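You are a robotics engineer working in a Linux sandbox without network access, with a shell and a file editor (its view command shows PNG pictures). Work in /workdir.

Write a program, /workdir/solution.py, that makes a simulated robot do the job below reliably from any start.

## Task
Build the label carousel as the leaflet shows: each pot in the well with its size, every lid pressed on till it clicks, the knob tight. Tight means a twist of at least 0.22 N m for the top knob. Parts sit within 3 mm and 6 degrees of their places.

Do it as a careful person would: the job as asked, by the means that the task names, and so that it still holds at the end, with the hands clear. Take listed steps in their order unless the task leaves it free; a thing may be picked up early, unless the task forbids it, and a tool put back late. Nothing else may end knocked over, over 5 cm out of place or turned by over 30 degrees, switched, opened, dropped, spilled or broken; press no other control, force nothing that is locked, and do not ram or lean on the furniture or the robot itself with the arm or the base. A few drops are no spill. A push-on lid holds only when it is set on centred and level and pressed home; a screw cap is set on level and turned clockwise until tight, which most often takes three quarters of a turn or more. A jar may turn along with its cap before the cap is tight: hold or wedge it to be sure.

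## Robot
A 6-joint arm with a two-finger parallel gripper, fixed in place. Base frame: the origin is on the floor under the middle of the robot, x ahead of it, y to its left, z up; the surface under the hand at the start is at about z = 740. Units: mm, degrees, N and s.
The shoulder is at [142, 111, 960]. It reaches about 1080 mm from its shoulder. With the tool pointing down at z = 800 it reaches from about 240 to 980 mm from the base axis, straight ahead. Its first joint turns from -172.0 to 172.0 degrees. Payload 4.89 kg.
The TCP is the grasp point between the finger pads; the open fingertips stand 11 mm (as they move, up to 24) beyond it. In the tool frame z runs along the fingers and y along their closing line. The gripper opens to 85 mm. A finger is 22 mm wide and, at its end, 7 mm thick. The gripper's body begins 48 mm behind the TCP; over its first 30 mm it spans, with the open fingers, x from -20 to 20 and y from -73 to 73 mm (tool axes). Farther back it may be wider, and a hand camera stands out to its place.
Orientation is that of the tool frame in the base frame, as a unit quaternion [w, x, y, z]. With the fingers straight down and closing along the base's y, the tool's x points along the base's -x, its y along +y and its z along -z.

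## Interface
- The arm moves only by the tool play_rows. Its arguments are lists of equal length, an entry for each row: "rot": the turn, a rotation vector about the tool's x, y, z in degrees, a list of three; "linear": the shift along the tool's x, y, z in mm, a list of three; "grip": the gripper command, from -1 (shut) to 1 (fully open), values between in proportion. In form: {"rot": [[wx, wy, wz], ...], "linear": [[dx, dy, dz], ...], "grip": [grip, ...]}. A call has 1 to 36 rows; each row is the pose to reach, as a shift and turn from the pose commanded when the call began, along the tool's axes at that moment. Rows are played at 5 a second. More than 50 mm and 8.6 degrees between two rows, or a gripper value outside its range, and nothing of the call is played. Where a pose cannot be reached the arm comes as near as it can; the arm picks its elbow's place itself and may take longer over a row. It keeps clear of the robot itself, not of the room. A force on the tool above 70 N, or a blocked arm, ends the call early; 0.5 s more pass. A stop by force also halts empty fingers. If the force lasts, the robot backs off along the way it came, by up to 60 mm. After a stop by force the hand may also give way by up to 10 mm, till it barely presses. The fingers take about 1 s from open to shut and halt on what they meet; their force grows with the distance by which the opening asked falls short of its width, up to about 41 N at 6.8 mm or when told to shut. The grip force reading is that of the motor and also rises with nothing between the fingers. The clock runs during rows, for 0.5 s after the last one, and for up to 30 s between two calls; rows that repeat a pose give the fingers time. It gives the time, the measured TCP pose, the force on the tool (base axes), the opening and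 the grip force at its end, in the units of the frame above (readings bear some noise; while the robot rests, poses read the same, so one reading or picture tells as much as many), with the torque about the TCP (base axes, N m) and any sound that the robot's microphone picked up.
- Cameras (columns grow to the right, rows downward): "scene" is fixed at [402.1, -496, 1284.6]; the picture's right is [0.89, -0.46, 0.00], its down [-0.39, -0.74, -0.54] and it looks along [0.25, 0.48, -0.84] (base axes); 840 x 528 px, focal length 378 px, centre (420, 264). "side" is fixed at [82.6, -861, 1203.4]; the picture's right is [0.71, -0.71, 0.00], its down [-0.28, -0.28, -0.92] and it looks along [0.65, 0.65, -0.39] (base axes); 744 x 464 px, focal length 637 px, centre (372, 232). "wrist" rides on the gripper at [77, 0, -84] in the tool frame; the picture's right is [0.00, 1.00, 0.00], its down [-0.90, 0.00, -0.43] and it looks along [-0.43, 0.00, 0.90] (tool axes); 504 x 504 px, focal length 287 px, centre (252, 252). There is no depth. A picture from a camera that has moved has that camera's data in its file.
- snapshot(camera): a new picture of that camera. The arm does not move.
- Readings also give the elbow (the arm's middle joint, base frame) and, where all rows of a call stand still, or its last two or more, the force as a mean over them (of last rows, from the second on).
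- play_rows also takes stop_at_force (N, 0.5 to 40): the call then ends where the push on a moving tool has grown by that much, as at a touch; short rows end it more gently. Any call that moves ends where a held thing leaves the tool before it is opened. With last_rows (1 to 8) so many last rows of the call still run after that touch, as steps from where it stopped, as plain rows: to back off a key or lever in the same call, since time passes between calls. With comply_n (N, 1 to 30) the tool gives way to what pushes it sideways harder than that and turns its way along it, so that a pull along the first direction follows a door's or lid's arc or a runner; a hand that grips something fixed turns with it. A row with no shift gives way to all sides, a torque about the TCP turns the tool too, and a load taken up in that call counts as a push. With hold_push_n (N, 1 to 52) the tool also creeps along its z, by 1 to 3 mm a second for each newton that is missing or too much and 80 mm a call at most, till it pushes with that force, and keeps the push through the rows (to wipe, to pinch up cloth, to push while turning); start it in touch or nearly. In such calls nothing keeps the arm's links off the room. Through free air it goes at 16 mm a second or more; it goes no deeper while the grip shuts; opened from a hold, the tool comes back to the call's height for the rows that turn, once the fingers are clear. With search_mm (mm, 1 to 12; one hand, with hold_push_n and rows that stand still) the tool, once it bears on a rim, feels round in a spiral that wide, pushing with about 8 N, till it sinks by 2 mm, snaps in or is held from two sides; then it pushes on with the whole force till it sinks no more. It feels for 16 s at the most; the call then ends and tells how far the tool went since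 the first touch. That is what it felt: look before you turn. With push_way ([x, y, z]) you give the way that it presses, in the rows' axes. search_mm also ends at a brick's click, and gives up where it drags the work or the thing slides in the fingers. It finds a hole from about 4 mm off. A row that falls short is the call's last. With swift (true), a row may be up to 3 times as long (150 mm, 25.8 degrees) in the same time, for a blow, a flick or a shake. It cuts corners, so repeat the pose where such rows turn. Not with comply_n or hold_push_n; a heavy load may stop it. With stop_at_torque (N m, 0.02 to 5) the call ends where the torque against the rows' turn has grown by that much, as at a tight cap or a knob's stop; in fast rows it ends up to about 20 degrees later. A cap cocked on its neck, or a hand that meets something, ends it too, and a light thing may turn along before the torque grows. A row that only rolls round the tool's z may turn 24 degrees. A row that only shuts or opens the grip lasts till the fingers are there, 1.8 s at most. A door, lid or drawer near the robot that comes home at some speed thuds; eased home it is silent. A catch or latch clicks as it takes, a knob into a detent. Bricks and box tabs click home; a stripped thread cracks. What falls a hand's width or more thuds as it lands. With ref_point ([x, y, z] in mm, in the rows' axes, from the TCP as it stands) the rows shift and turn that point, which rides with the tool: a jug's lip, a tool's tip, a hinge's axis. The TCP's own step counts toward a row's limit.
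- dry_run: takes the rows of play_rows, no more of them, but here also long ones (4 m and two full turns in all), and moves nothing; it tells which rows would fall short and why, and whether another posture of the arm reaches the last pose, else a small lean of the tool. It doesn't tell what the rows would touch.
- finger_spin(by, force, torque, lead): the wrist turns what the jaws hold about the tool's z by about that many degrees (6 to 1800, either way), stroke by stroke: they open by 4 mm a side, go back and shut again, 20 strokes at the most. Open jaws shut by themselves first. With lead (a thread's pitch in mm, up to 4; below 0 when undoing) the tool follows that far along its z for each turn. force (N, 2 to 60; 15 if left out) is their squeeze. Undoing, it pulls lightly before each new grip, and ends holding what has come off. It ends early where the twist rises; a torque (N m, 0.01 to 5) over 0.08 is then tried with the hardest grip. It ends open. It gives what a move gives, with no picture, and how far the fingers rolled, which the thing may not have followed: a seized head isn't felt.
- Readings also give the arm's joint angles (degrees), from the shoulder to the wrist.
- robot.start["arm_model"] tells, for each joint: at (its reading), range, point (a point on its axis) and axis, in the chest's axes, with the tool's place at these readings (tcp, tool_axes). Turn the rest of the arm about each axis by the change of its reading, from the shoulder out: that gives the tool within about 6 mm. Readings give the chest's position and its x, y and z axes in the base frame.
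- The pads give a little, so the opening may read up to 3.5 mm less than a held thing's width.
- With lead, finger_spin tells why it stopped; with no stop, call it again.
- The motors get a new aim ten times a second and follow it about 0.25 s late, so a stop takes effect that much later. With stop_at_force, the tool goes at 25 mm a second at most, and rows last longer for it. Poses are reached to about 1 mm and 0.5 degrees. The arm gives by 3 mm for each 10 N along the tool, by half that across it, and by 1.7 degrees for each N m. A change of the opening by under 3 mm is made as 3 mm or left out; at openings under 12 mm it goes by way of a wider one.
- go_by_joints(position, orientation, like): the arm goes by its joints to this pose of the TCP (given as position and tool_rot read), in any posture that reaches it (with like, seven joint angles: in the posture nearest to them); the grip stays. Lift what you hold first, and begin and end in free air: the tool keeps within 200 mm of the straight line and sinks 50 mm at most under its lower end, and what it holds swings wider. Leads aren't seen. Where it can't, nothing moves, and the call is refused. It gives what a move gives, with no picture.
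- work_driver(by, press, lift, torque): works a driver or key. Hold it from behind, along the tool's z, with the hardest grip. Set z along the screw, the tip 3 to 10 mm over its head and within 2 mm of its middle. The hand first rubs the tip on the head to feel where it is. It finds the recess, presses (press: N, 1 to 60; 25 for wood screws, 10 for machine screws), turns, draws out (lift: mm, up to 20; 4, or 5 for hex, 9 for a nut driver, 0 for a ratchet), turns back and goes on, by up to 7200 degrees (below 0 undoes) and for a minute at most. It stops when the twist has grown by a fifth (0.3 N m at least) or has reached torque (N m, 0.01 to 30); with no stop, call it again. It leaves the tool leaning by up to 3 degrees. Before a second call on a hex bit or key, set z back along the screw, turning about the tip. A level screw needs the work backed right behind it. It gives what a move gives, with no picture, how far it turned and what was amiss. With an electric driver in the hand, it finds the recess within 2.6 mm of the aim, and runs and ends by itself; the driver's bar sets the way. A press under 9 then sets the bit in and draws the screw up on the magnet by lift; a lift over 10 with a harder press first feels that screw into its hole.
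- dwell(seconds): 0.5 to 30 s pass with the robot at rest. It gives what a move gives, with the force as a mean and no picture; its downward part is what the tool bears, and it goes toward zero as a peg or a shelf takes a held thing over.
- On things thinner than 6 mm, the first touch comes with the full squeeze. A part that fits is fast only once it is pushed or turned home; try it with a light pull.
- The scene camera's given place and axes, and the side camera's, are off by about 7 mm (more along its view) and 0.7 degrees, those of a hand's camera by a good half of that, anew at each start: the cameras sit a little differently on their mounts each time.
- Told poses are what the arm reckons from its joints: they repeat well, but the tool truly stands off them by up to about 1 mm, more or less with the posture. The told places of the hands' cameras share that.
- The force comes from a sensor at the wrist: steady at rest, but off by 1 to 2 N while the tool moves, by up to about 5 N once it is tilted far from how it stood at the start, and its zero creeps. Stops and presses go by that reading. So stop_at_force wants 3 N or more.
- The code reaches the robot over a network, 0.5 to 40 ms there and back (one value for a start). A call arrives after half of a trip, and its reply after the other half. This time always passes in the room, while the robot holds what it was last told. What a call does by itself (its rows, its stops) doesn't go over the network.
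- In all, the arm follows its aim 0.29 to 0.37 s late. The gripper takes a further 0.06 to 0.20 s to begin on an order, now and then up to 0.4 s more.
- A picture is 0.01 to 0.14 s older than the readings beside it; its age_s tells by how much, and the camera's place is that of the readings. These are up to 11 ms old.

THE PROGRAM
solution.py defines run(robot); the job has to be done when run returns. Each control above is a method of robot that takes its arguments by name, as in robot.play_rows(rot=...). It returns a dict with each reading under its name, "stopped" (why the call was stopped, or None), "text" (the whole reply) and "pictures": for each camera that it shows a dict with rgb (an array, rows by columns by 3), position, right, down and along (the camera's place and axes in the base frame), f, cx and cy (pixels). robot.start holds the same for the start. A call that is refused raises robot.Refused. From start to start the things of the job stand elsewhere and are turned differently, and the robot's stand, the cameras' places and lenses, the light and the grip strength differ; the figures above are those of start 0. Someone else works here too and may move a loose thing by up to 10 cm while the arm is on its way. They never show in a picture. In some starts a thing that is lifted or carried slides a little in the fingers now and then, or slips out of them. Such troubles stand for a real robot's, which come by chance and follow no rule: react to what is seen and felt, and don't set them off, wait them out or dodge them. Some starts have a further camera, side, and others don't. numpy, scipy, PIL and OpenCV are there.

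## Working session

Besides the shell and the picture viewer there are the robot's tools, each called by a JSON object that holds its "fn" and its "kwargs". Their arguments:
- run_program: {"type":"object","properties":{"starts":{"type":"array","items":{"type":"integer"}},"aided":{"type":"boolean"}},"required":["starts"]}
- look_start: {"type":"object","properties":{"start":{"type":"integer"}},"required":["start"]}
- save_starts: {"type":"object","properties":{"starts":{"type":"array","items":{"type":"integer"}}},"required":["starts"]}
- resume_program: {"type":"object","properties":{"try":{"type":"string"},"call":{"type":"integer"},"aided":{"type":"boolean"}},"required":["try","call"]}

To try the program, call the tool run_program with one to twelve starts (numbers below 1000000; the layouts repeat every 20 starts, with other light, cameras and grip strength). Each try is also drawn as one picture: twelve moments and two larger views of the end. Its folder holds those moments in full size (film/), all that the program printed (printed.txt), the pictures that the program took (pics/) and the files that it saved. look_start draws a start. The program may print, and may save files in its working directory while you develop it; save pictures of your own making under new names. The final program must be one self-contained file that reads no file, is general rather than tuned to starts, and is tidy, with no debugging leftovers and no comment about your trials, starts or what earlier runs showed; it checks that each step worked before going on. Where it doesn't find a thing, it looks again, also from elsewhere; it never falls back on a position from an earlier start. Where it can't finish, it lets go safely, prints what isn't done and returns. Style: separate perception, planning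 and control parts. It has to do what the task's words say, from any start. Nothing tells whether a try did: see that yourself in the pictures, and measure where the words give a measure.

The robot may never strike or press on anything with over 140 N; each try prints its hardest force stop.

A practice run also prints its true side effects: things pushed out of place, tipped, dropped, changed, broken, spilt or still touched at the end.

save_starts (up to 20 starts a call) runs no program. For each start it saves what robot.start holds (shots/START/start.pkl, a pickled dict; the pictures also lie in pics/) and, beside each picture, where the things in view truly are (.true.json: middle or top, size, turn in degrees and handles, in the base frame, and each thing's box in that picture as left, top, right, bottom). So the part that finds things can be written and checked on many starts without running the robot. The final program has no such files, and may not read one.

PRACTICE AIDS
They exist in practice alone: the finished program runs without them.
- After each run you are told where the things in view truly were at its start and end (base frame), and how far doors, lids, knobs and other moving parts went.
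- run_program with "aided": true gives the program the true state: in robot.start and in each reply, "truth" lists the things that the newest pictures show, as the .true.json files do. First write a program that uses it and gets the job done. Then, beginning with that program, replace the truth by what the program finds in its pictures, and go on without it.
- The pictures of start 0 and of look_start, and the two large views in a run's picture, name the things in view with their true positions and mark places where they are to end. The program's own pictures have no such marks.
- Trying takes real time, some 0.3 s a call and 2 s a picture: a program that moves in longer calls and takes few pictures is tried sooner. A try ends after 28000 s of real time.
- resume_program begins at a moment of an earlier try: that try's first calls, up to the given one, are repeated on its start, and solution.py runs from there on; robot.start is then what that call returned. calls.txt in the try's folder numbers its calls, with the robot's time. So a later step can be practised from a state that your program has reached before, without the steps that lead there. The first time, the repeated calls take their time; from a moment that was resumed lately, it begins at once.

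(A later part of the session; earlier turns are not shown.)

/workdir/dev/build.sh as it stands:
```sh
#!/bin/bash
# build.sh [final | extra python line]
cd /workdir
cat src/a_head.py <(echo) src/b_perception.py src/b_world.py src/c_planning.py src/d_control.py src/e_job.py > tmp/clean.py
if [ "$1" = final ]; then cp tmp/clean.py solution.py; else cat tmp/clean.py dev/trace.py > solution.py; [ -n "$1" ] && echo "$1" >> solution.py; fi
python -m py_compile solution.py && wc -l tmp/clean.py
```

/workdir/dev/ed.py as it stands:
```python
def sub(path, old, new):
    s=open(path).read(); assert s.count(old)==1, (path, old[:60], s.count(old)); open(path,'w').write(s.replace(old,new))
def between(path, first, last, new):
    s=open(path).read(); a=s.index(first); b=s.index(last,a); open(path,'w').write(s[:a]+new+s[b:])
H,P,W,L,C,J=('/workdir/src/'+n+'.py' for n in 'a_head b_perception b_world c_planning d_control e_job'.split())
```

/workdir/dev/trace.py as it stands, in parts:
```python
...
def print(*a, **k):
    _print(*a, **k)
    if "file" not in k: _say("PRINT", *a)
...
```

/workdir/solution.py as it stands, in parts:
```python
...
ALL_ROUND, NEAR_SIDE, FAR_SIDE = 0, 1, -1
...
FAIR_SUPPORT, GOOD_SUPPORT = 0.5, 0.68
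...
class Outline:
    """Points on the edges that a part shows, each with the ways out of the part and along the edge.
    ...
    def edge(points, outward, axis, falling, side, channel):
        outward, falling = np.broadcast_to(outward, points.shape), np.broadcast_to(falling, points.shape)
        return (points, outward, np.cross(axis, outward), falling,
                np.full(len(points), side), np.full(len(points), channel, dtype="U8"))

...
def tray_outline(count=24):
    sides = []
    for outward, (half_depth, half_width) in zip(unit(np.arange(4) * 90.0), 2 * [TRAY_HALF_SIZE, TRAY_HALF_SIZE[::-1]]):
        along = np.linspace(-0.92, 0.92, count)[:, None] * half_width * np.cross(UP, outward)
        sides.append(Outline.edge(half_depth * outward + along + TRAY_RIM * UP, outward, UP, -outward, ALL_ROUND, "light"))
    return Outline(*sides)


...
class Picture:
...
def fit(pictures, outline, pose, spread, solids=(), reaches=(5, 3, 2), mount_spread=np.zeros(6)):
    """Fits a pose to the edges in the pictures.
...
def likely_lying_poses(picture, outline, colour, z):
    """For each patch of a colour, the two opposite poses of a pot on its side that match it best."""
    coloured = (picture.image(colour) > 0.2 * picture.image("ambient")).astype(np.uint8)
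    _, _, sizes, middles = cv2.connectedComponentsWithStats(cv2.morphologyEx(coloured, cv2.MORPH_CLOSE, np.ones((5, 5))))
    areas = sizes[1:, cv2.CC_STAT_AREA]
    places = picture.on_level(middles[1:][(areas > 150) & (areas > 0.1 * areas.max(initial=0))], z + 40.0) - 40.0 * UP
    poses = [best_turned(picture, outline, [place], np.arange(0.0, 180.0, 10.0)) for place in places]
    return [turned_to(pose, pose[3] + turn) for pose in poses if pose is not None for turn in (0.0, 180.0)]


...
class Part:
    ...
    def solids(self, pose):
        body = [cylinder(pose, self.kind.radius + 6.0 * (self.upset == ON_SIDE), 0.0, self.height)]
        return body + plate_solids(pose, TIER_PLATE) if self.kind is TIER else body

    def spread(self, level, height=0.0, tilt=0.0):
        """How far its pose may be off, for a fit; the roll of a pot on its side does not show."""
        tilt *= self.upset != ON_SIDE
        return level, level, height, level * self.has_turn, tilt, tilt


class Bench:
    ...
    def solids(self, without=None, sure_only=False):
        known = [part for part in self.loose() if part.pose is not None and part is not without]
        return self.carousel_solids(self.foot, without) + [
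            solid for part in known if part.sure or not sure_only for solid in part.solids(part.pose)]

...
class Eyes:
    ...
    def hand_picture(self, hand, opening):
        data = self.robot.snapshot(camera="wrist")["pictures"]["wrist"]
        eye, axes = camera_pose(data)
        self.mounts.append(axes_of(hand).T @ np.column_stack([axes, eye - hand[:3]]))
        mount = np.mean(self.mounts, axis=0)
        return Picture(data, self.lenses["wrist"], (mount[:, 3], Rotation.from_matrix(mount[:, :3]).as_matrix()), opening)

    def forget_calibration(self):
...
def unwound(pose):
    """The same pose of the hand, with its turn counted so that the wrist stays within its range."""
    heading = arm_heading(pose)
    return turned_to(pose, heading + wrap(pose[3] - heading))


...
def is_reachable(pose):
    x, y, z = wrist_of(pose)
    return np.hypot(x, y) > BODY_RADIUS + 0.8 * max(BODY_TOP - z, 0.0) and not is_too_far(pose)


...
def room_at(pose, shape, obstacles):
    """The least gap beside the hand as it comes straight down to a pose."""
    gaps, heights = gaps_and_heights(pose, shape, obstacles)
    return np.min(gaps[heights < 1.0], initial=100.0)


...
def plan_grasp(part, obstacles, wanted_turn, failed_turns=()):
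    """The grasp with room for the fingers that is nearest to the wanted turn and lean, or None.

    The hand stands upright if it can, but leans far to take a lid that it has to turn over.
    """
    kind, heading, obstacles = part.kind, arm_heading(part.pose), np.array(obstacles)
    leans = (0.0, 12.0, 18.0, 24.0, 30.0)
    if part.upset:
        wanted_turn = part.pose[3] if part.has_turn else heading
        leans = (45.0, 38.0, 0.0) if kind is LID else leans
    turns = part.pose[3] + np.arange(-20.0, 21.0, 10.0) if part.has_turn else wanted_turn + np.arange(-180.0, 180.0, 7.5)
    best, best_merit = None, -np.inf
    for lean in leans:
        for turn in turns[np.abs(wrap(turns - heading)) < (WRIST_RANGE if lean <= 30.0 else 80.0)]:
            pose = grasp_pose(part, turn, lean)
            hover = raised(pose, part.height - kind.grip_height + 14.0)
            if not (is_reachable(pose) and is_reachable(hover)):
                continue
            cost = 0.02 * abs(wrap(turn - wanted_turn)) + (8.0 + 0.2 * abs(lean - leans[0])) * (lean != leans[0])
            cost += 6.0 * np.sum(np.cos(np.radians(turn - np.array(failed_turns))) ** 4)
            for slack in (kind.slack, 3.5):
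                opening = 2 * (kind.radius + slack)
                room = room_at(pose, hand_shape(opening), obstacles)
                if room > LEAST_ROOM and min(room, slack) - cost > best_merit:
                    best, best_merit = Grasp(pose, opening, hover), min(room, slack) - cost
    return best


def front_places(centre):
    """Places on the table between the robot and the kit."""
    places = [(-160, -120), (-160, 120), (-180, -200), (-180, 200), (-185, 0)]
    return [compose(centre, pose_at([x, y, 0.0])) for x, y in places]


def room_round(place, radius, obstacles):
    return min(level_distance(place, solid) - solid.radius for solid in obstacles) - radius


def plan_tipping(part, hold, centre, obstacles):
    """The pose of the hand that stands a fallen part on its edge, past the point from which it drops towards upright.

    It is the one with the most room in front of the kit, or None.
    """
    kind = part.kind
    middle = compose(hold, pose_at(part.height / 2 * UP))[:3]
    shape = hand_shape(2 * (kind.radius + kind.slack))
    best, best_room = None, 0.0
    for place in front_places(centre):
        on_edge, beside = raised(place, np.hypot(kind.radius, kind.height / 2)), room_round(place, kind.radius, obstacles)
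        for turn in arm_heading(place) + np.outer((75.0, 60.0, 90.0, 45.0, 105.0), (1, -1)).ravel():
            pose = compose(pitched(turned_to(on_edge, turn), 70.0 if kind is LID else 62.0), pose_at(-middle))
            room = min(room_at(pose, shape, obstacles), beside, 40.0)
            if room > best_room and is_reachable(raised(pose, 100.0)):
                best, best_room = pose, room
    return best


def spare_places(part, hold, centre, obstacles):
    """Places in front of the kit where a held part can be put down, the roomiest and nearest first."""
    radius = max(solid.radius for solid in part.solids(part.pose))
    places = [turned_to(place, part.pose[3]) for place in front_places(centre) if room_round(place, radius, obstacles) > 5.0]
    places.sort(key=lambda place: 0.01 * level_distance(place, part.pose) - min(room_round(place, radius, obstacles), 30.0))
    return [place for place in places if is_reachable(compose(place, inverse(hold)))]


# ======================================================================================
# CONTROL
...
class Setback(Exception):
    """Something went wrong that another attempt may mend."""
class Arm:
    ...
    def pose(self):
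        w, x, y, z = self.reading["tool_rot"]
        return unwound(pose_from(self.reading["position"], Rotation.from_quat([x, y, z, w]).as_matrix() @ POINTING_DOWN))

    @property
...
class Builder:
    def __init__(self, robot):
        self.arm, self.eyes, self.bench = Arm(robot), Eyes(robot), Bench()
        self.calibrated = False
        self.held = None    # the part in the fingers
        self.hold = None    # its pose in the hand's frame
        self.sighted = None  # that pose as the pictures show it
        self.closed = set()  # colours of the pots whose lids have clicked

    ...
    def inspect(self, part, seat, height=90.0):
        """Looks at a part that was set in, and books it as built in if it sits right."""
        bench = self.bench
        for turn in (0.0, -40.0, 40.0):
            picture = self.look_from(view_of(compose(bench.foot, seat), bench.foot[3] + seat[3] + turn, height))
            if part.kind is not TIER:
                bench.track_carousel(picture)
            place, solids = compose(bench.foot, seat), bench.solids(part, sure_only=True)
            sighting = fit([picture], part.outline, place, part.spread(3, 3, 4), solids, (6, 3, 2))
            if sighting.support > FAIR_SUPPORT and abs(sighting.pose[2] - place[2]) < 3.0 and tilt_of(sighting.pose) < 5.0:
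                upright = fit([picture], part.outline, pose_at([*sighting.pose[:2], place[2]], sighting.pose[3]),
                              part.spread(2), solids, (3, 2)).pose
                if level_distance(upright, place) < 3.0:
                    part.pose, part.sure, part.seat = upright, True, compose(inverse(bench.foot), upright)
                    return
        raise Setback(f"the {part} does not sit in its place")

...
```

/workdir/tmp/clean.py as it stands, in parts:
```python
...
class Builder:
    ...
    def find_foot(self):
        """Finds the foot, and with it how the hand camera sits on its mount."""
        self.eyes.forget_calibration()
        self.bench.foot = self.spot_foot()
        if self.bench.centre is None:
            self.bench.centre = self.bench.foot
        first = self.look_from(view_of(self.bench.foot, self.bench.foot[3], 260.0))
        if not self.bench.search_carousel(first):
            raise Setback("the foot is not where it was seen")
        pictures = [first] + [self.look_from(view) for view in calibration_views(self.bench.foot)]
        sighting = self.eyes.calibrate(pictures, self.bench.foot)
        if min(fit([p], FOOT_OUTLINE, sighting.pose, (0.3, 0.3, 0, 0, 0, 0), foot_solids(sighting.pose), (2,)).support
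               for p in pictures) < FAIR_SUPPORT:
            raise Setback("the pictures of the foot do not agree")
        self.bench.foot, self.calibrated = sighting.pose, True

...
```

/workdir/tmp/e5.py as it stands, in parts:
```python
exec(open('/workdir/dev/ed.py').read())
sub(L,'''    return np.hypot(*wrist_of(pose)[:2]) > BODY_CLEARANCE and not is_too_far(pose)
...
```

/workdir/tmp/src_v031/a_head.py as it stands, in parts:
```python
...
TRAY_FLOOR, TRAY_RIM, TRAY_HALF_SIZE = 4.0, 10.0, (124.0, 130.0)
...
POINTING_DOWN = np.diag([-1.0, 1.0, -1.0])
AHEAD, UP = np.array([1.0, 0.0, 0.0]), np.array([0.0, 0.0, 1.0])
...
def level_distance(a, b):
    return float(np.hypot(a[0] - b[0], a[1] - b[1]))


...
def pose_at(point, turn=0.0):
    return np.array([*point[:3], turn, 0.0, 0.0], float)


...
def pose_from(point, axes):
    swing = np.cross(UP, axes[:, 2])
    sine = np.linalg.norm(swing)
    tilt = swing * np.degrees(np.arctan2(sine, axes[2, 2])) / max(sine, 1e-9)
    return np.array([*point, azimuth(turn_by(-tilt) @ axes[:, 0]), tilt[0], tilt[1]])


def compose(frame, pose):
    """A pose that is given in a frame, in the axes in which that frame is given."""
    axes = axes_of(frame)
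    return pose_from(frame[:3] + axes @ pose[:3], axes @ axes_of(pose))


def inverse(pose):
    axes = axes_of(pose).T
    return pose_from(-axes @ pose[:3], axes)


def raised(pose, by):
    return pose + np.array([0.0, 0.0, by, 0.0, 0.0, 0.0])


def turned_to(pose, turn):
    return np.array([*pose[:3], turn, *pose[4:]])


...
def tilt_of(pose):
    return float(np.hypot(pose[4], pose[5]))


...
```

View /workdir/tmp/c.png

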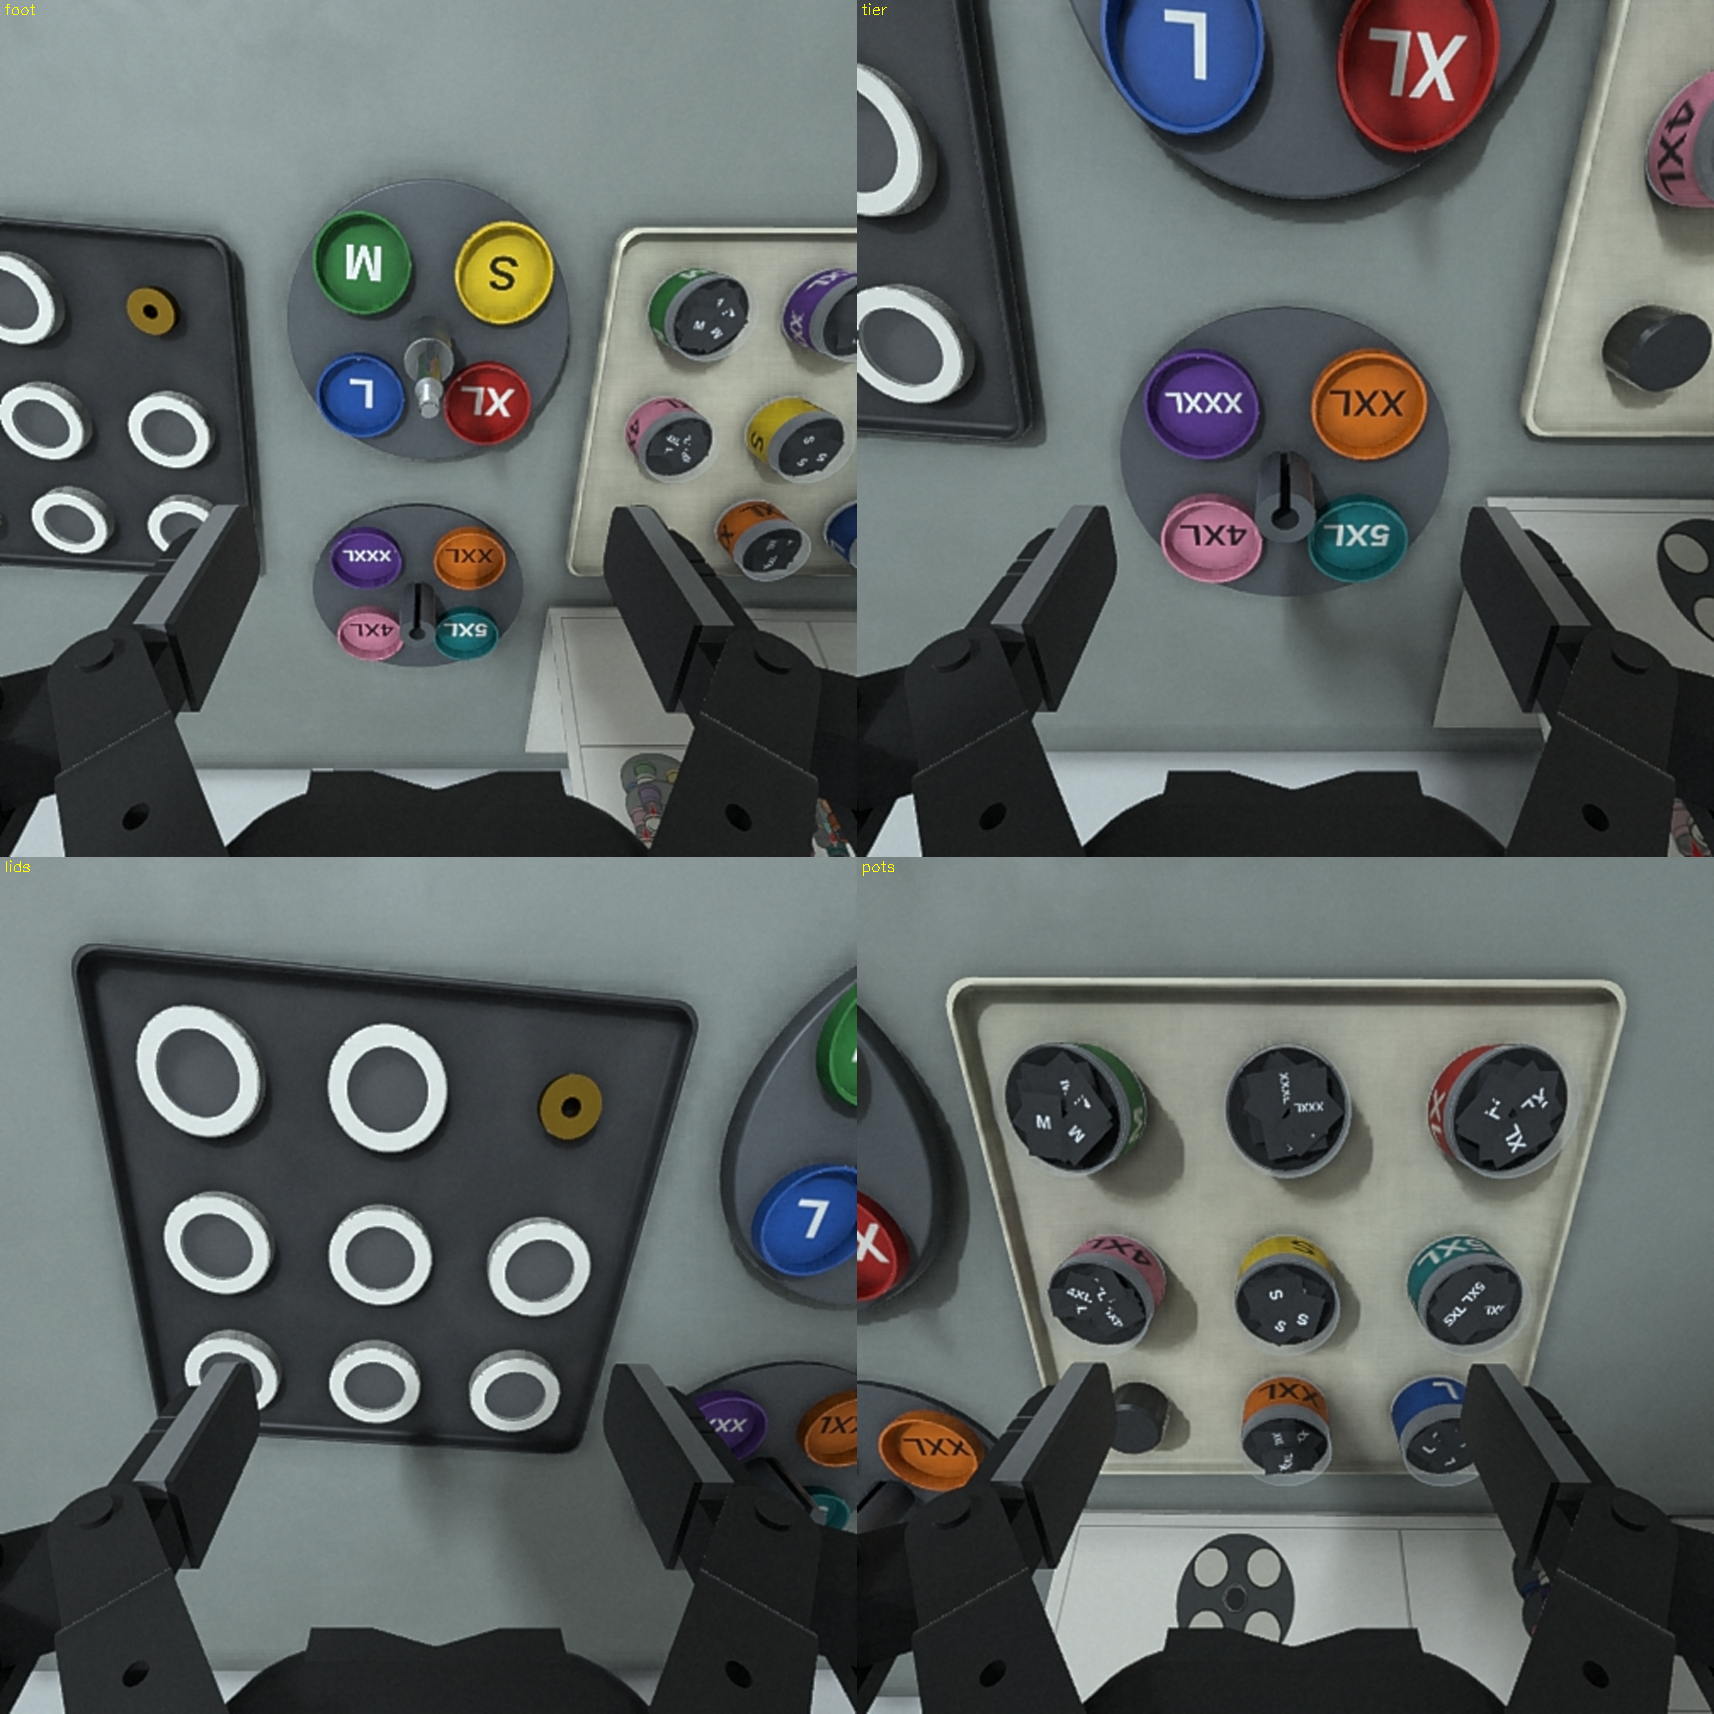

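```bash
cd /workdir; python - <<'EOF'
import cv2,glob,numpy as np
fs=sorted(glob.glob('runs/003_start0/pics/*wrist.png'))[5:12]
ims=[cv2.resize(cv2.imread(f),None,fx=.6,fy=.6) for f in fs]
print(fs); cv2.imwrite('tmp/a.png',np.hstack(ims))
EOF
```

```text
['runs/003_start0/pics/013_wrist.png', 'runs/003_start0/pics/015_wrist.png', 'runs/003_start0/pics/017_wrist.png', 'runs/003_start0/pics/020_wrist.png', 'runs/003_start0/pics/023_wrist.png', 'runs/003_start0/pics/026_wrist.png', 'runs/003_start0/pics/028_wrist.png']
```

View /workdir/tmp/a.png

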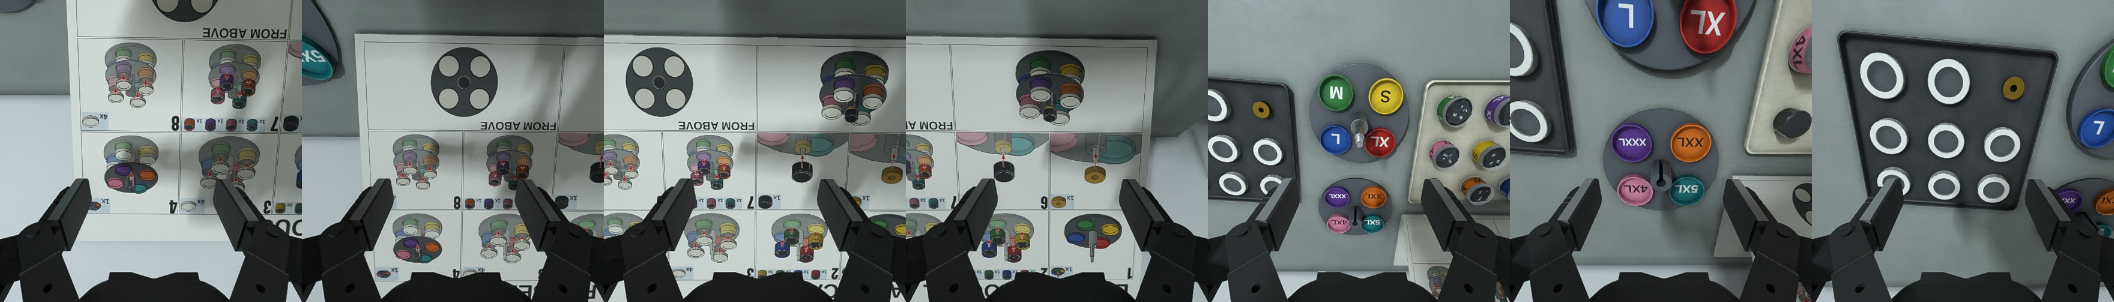

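```bash
cd /workdir; python - <<'EOF'
import cv2,glob,numpy as np
ims=[cv2.resize(cv2.imread(f'runs/003_start0/pics/{n}_wrist.png')[::-1,::-1],None,fx=1.7,fy=1.7,interpolation=cv2.INTER_CUBIC) for n in ('013','020')]
cv2.imwrite('tmp/a.png',np.hstack(ims))
EOF
```

```text
(no output)
```

View /workdir/tmp/a.png

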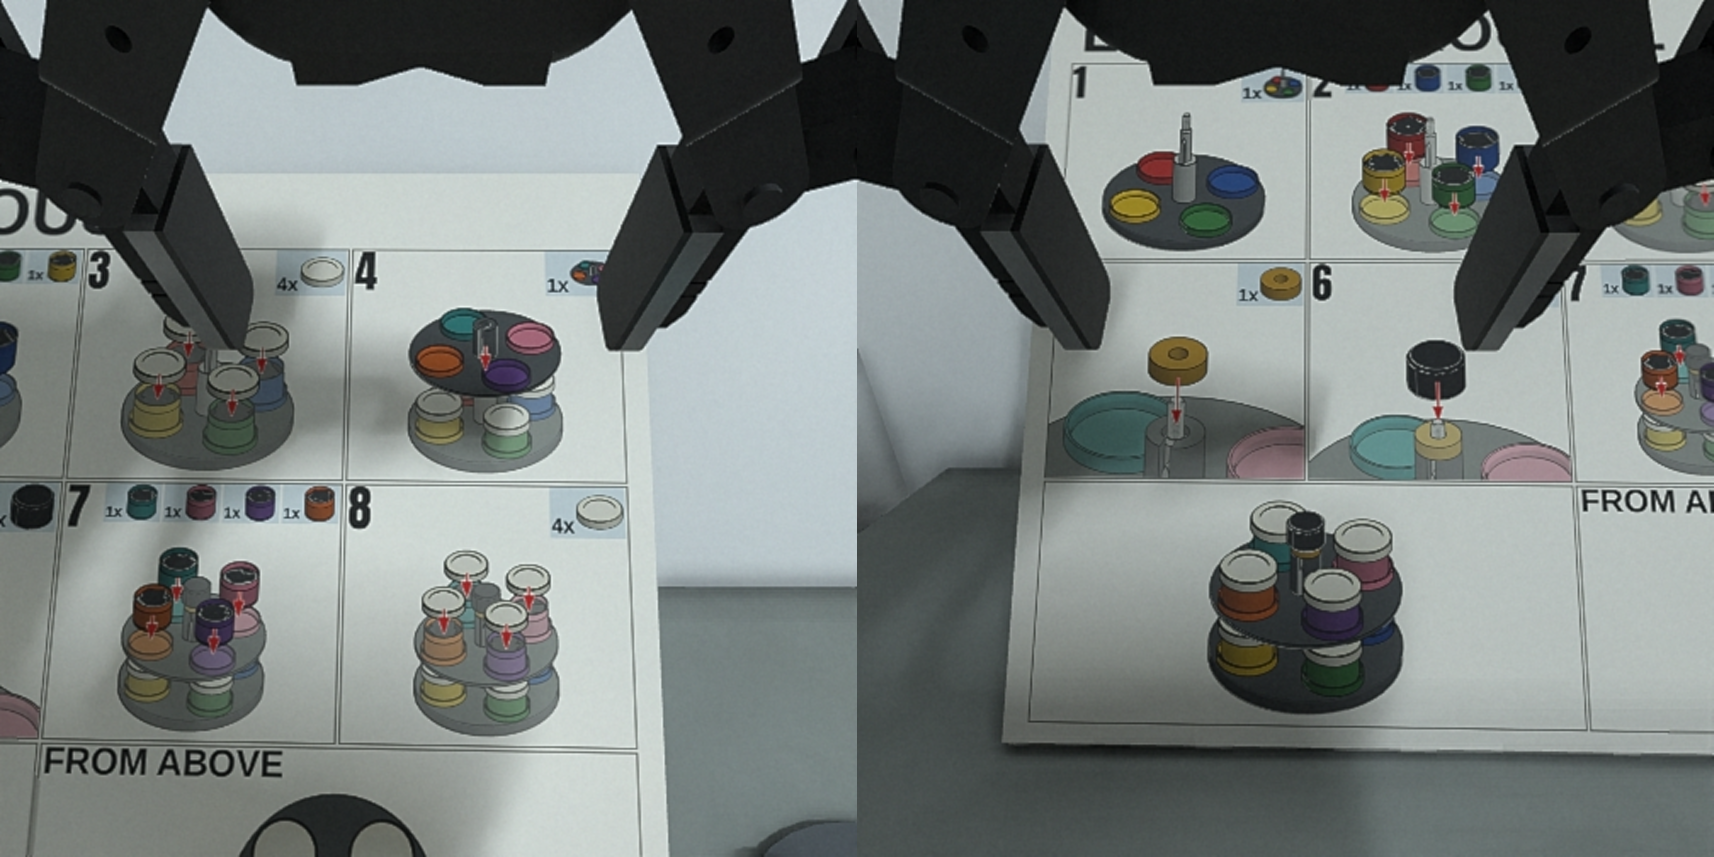

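```bash
cd /workdir; dev/build.sh final; python -m pyflakes solution.py 2>&1 | head; python - <<'EOF'
import re,ast
s=open('/workdir/solution.py').read()
t=ast.parse(s)
names=set()
for n in ast.walk(t):
    if isinstance(n,(ast.FunctionDef,ast.ClassDef)): names.add(n.name)
for n in t.body:
    if isinstance(n,ast.Assign):
        for x in ast.walk(n.targets[0]):
            if isinstance(x,ast.Name): names.add(x.id)
for n in ast.walk(t):
    if isinstance(n,ast.Attribute) and isinstance(n.ctx,ast.Store): names.add(n.attr)
for n in sorted(names):
    c=len(re.findall(r'\b'+n+r'\b',s))
    if c<2: print('unused',n)
# unused args / locals
for f in ast.walk(t):
    if isinstance(f,ast.FunctionDef):
        loads={x.id for x in ast.walk(f) if isinstance(x,ast.Name) and isinstance(x.ctx,ast.Load)}
        for a in f.args.args:
            if a.arg not in loads and a.arg!='self': print('unused arg',f.name,a.arg)
        for x in ast.walk(f):
            if isinstance(x,ast.Name) and isinstance(x.ctx,ast.Store) and x.id not in loads and x.id!='_': print('unused local',f.name,x.id)
for i,l in enumerate(s.splitlines(),1):
    if len(l)>120: print(i,len(l),l.strip()[:70])
print(re.findall(r'\n{4,}.*',s))
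EOF
```

```text
1573 tmp/clean.py
python3.13: No module named pyflakes
unused __str__
205 123 sides.append(Outline.edge(half_depth * outward + along + TRAY_RIM * UP
527 121 _, _, sizes, middles = cv2.connectedComponentsWithStats(cv2.morphology
817 122 return Picture(data, self.lenses["wrist"], (mount[:, 3], Rotation.from
984 121 turns = part.pose[3] + np.arange(-20.0, 21.0, 10.0) if part.has_turn e
1022 122 on_edge, beside = raised(place, np.hypot(kind.radius, kind.height / 2)
1034 125 places = [turned_to(place, part.pose[3]) for place in front_places(cen
1035 124 places.sort(key=lambda place: 0.01 * level_distance(place, part.pose) 
1064 121 return unwound(pose_from(self.reading["position"], Rotation.from_quat(
1425 123 if sighting.support > FAIR_SUPPORT and abs(sighting.pose[2] - place[2]
['\n\n\n\n# ======================================================================================', '\n\n\n\n\ndef cylinder(pose, radius, bottom, top, offset=(0.0, 0.0, 0.0)):']
```

```bash
cd /workdir; cat > tmp/e6.py <<'EOF'
exec(open('/workdir/dev/ed.py').read())
sub(P,'''        sides.append(Outline.edge(half_depth * outward + along + TRAY_RIM * UP, outward, UP, -outward, ALL_ROUND, "light"))
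''','''        points = half_depth * outward + along + TRAY_RIM * UP
        sides.append(Outline.edge(points, outward, UP, -outward, ALL_ROUND, "light"))
''')
sub(P,'''    _, _, sizes, middles = cv2.connectedComponentsWithStats(cv2.morphologyEx(coloured, cv2.MORPH_CLOSE, np.ones((5, 5))))
''','''    patches = cv2.morphologyEx(coloured, cv2.MORPH_CLOSE, np.ones((5, 5)))
    _, _, sizes, middles = cv2.connectedComponentsWithStats(patches)
''')
sub(W,'''        return Picture(data, self.lenses["wrist"], (mount[:, 3], Rotation.from_matrix(mount[:, :3]).as_matrix()), opening)
''','''        on_hand = mount[:, 3], Rotation.from_matrix(mount[:, :3]).as_matrix()
        return Picture(data, self.lenses["wrist"], on_hand, opening)
''')
sub(L,'''    turns = part.pose[3] + np.arange(-20.0, 21.0, 10.0) if part.has_turn else wanted_turn + np.arange(-180.0, 180.0, 7.5)
''','''    turns = part.pose[3] + np.arange(-20, 21, 10) if part.has_turn else wanted_turn + np.arange(-180, 180, 7.5)
''')
sub(L,'''        on_edge, beside = raised(place, np.hypot(kind.radius, kind.height / 2)), room_round(place, kind.radius, obstacles)
''','''        on_edge = raised(place, np.hypot(kind.radius, kind.height / 2))
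''')
sub(L,'''min(room_at(pose, shape, obstacles), beside, 40.0)''','''min(room_at(pose, shape, obstacles), room_round(place, kind.radius, obstacles), 40.0)''')
s=open(L).read(); s=s[:s.index('def spare_places(')]+'''def spare_places(part, hold, centre, obstacles):
    """Places in front of the kit where a held part can be put down, the roomiest and nearest first."""
    def room(place):
        return min(room_round(place, max(solid.radius for solid in part.solids(place)), obstacles), 30.0)

    places = [turned_to(place, part.pose[3]) for place in front_places(centre)]
    places.sort(key=lambda place: 0.01 * level_distance(place, part.pose) - room(place))
    return [place for place in places if room(place) > 5.0 and is_reachable(compose(place, inverse(hold)))]
'''; open(L,'w').write(s)
sub(C,'''        return unwound(pose_from(self.reading["position"], Rotation.from_quat([x, y, z, w]).as_matrix() @ POINTING_DOWN))
''','''        axes = Rotation.from_quat([x, y, z, w]).as_matrix() @ POINTING_DOWN
        return unwound(pose_from(self.reading["position"], axes))
''')
between(J,'            sighting = fit([picture], part.outline, place, part.spread(3, 3, 4), solids, (6, 3, 2))','        raise Setback(f"the {part} does not sit in its place")','''            pose, support = fit([picture], part.outline, place, part.spread(3, 3, 4), solids, (6, 3, 2))
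            if support > FAIR_SUPPORT and abs(pose[2] - place[2]) < 3.0 and tilt_of(pose) < 5.0:
                upright = pose_at([*pose[:2], place[2]], pose[3])
                upright = fit([picture], part.outline, upright, part.spread(2), solids, (3, 2)).pose
                if level_distance(upright, place) < 3.0:
                    part.pose, part.sure, part.seat = upright, True, compose(inverse(bench.foot), upright)
                    return
''')
sub(J,'''        self.held = None    # the part in the fingers
        self.hold = None    # its pose in the hand's frame
''','''        self.held = None     # the part in the fingers
        self.hold = None     # its pose in the hand's frame
''')
for p in (H,P,W,L,C,J):
    s=open(p).read().strip('\n')+'\n'; open(p,'w').write(s if p==H else '\n\n'+s)
sub('/workdir/dev/build.sh','src/a_head.py <(echo) src','src/a_head.py src')
EOF
python tmp/e6.py; dev/build.sh final; awk 'length>120' solution.py; python - <<'EOF'
import re
print(re.findall(r'\n{4,}.*',open('/workdir/solution.py').read()))
EOF
grep -n "#" solution.py | grep -v "=====\|-----" | cut -c1-150
```

```text
1576 tmp/clean.py
[]
23:# THE KIT AND THE HAND
29:# Wells counter-clockwise; a pot's band has the colour of the well with its size.
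32:# colour: hue, half width of its range of hues, saturation
39:# Heights on the post, from the underside of the foot.
44:# radius: where the fingers take it; grip_height: of the fingertips over its underside;
45:# slack: of the open fingers on each side; squeeze: opening asked below its width
54:# How far a part that has fallen is pitched from upright. Its pose is then that of the spot that it rests on;
55:# a pot on its side rests on the middle of its band, with its mouth towards -x.
143:# PERCEPTION
150:# An upright cylinder that hides what lies behind it and is in the fingers' way.
563:    outlines: dict           # for each way in which it can rest
565:    pose: np.ndarray = None  # where it was last seen or felt
567:    sure: bool = False       # it has not been missed there since
568:    seat: np.ndarray = None  # its pose in the foot's frame, once it is built in
606:        self.centre = None  # of the kit: where the foot was first seen
831:# PLANNING
836:BODY_RADIUS, BODY_TOP = 335.0, 1000.0  # of the cone round the robot's body that the wrist keeps out of
1042:# CONTROL
1045:QUICK, CAREFUL, SLOW, GENTLE = 42.0, 25.0, 5.0, 2.2  # mm from row to row
1161:# THE JOB
1176:        self.held = None     # the part in the fingers
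1177:        self.hold = None     # its pose in the hand's frame
1178:        self.sighted = None  # that pose as the pictures show it
1179:        self.closed = set()  # colours of the pots whose lids have clicked
```

```bash
cd /workdir; cat > tmp/e7.py <<'EOF'
exec(open('/workdir/dev/ed.py').read())
sub(J,'''        if self.bench.centre is None:
            self.bench.centre = self.bench.foot
''','')
sub(J,'''            raise Setback("the foot is not where it was seen")
''','''            raise Setback("the foot is not where it was seen")
        if self.bench.centre is None:
            self.bench.centre = self.bench.foot
''')
EOF
python tmp/e7.py; dev/build.sh final; awk '/===== knob/{f=1} /===== pink/{f=0} f' runs/032_start120/log.txt | grep "play\|fing\|touch" | tail -14 | cut -c1-330; for d in runs/032*; do echo -n "$(grep -c 'heard.*snap' $d/log.txt) "; done
```

```text
1576 tmp/clean.py
[225  354.2]   play n18  [ 640.1 -223.6  908.2   -4.2   -0.1    0.2] F [-0.69, 0.46, 0.0] Tz 0.02 gap 34.0 37.6
[227  357.1]   play n14 {'stop_at_force': 4.0} [ 640.5 -223.2  892.7   -4.2    0.     0.2] F [0.1, 0.2, 0.9] Tz 0.03 gap 34.0 37.8 stopped in row 11: the force on the tool changed by as much as was asked; the commanded pose now lies on the row's line, as far along as the tool got
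[228  358.2]   play n2  [ 640.5 -223.2  892.7   -4.2   -0.1    0.2] F [-1.0, 0.9, 5.3] Tz 0.02 gap 34.0 37.6
[229  359.1]   play n1  [ 640.5 -223.2  892.7   -4.2    0.     0.2] F [0.0, 0.1, 0.8] Tz 0.03 gap 34.0 37.8
[230  361.4]   play n8 {'hold_push_n': 4} [ 640.6 -223.2  892.2 -154.1   -0.1   -0.1] F [1.9, 2.1, 2.7] Tz 0.05 gap 34.0 37.8
[231  415.6]   fing n0 {'by': 720, 'force': 30, 'torque': 0.36, 'lead': 1.25} [ 640.  -223.6  890.8 -153.7    0.3   -0.6] F [-0.17, 0.48, 0.26] Tz 0.01 gap 50.8 0.0 fingers rolled: 720.0 strokes: 5
[232  470.3]   fing n0 {'by': 720, 'force': 30, 'torque': 0.36, 'lead': 1.25} [ 640.2 -223.2  889.  -153.8   -0.6   -0.9] F [-0.11, 0.32, 0.26] Tz 0.0 gap 50.8 0.0 fingers rolled: 720.0 strokes: 5
[233  531.7]   fing n0 {'by': 720, 'force': 30, 'torque': 0.36, 'lead': 1.25} [ 640.3 -223.5  887.8  -37.2   -1.2   -1.7] F [0.32, 0.47, 0.28] Tz -0.03 gap 50.0 0.1 fingers rolled: 594.0 strokes: 6 stopped: the twist at the wrist rose to the torque asked for
[234  533.0]   play n3  [ 640.4 -223.6  917.2  -37.2   -0.1   -0.1] F [-0.2, 0.52, 0.05] Tz -0.02 gap 50.0 0.0
[235  534.5]   play n1  [ 640.4 -223.7  917.2  -37.2   -0.1   -0.1] F [0.03, 0.36, -0.18] Tz -0.03 gap 0.0 31.4
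[236  536.9]   play n11 {'stop_at_force': 4.0} [ 640.5 -223.8  904.8  -37.2   -0.1    0. ] F [0.1, 0.0, 0.9] Tz 0.0 gap 0.0 28.3 stopped in row 9: the force on the tool changed by as much as was asked; the commanded pose now lies on the row's line, as far along as the tool got
[236  536.9] touch_top -0.3 (0.0s)
[237  538.2]   play n3  [ 640.5 -223.3  920.1  -37.2   -0.1    0. ] F [-0.13, 0.42, 0.05] Tz -0.01 gap 0.0 31.7
[238  540.4]   play n7  [ 583.1 -219.5  975.8   -4.    -0.1    0.2] F [-0.14, 0.35, 0.08] Tz -0.03 gap 85.1 0.0
8 8 8 8 8 8 8 8 8 8 8 8 
```

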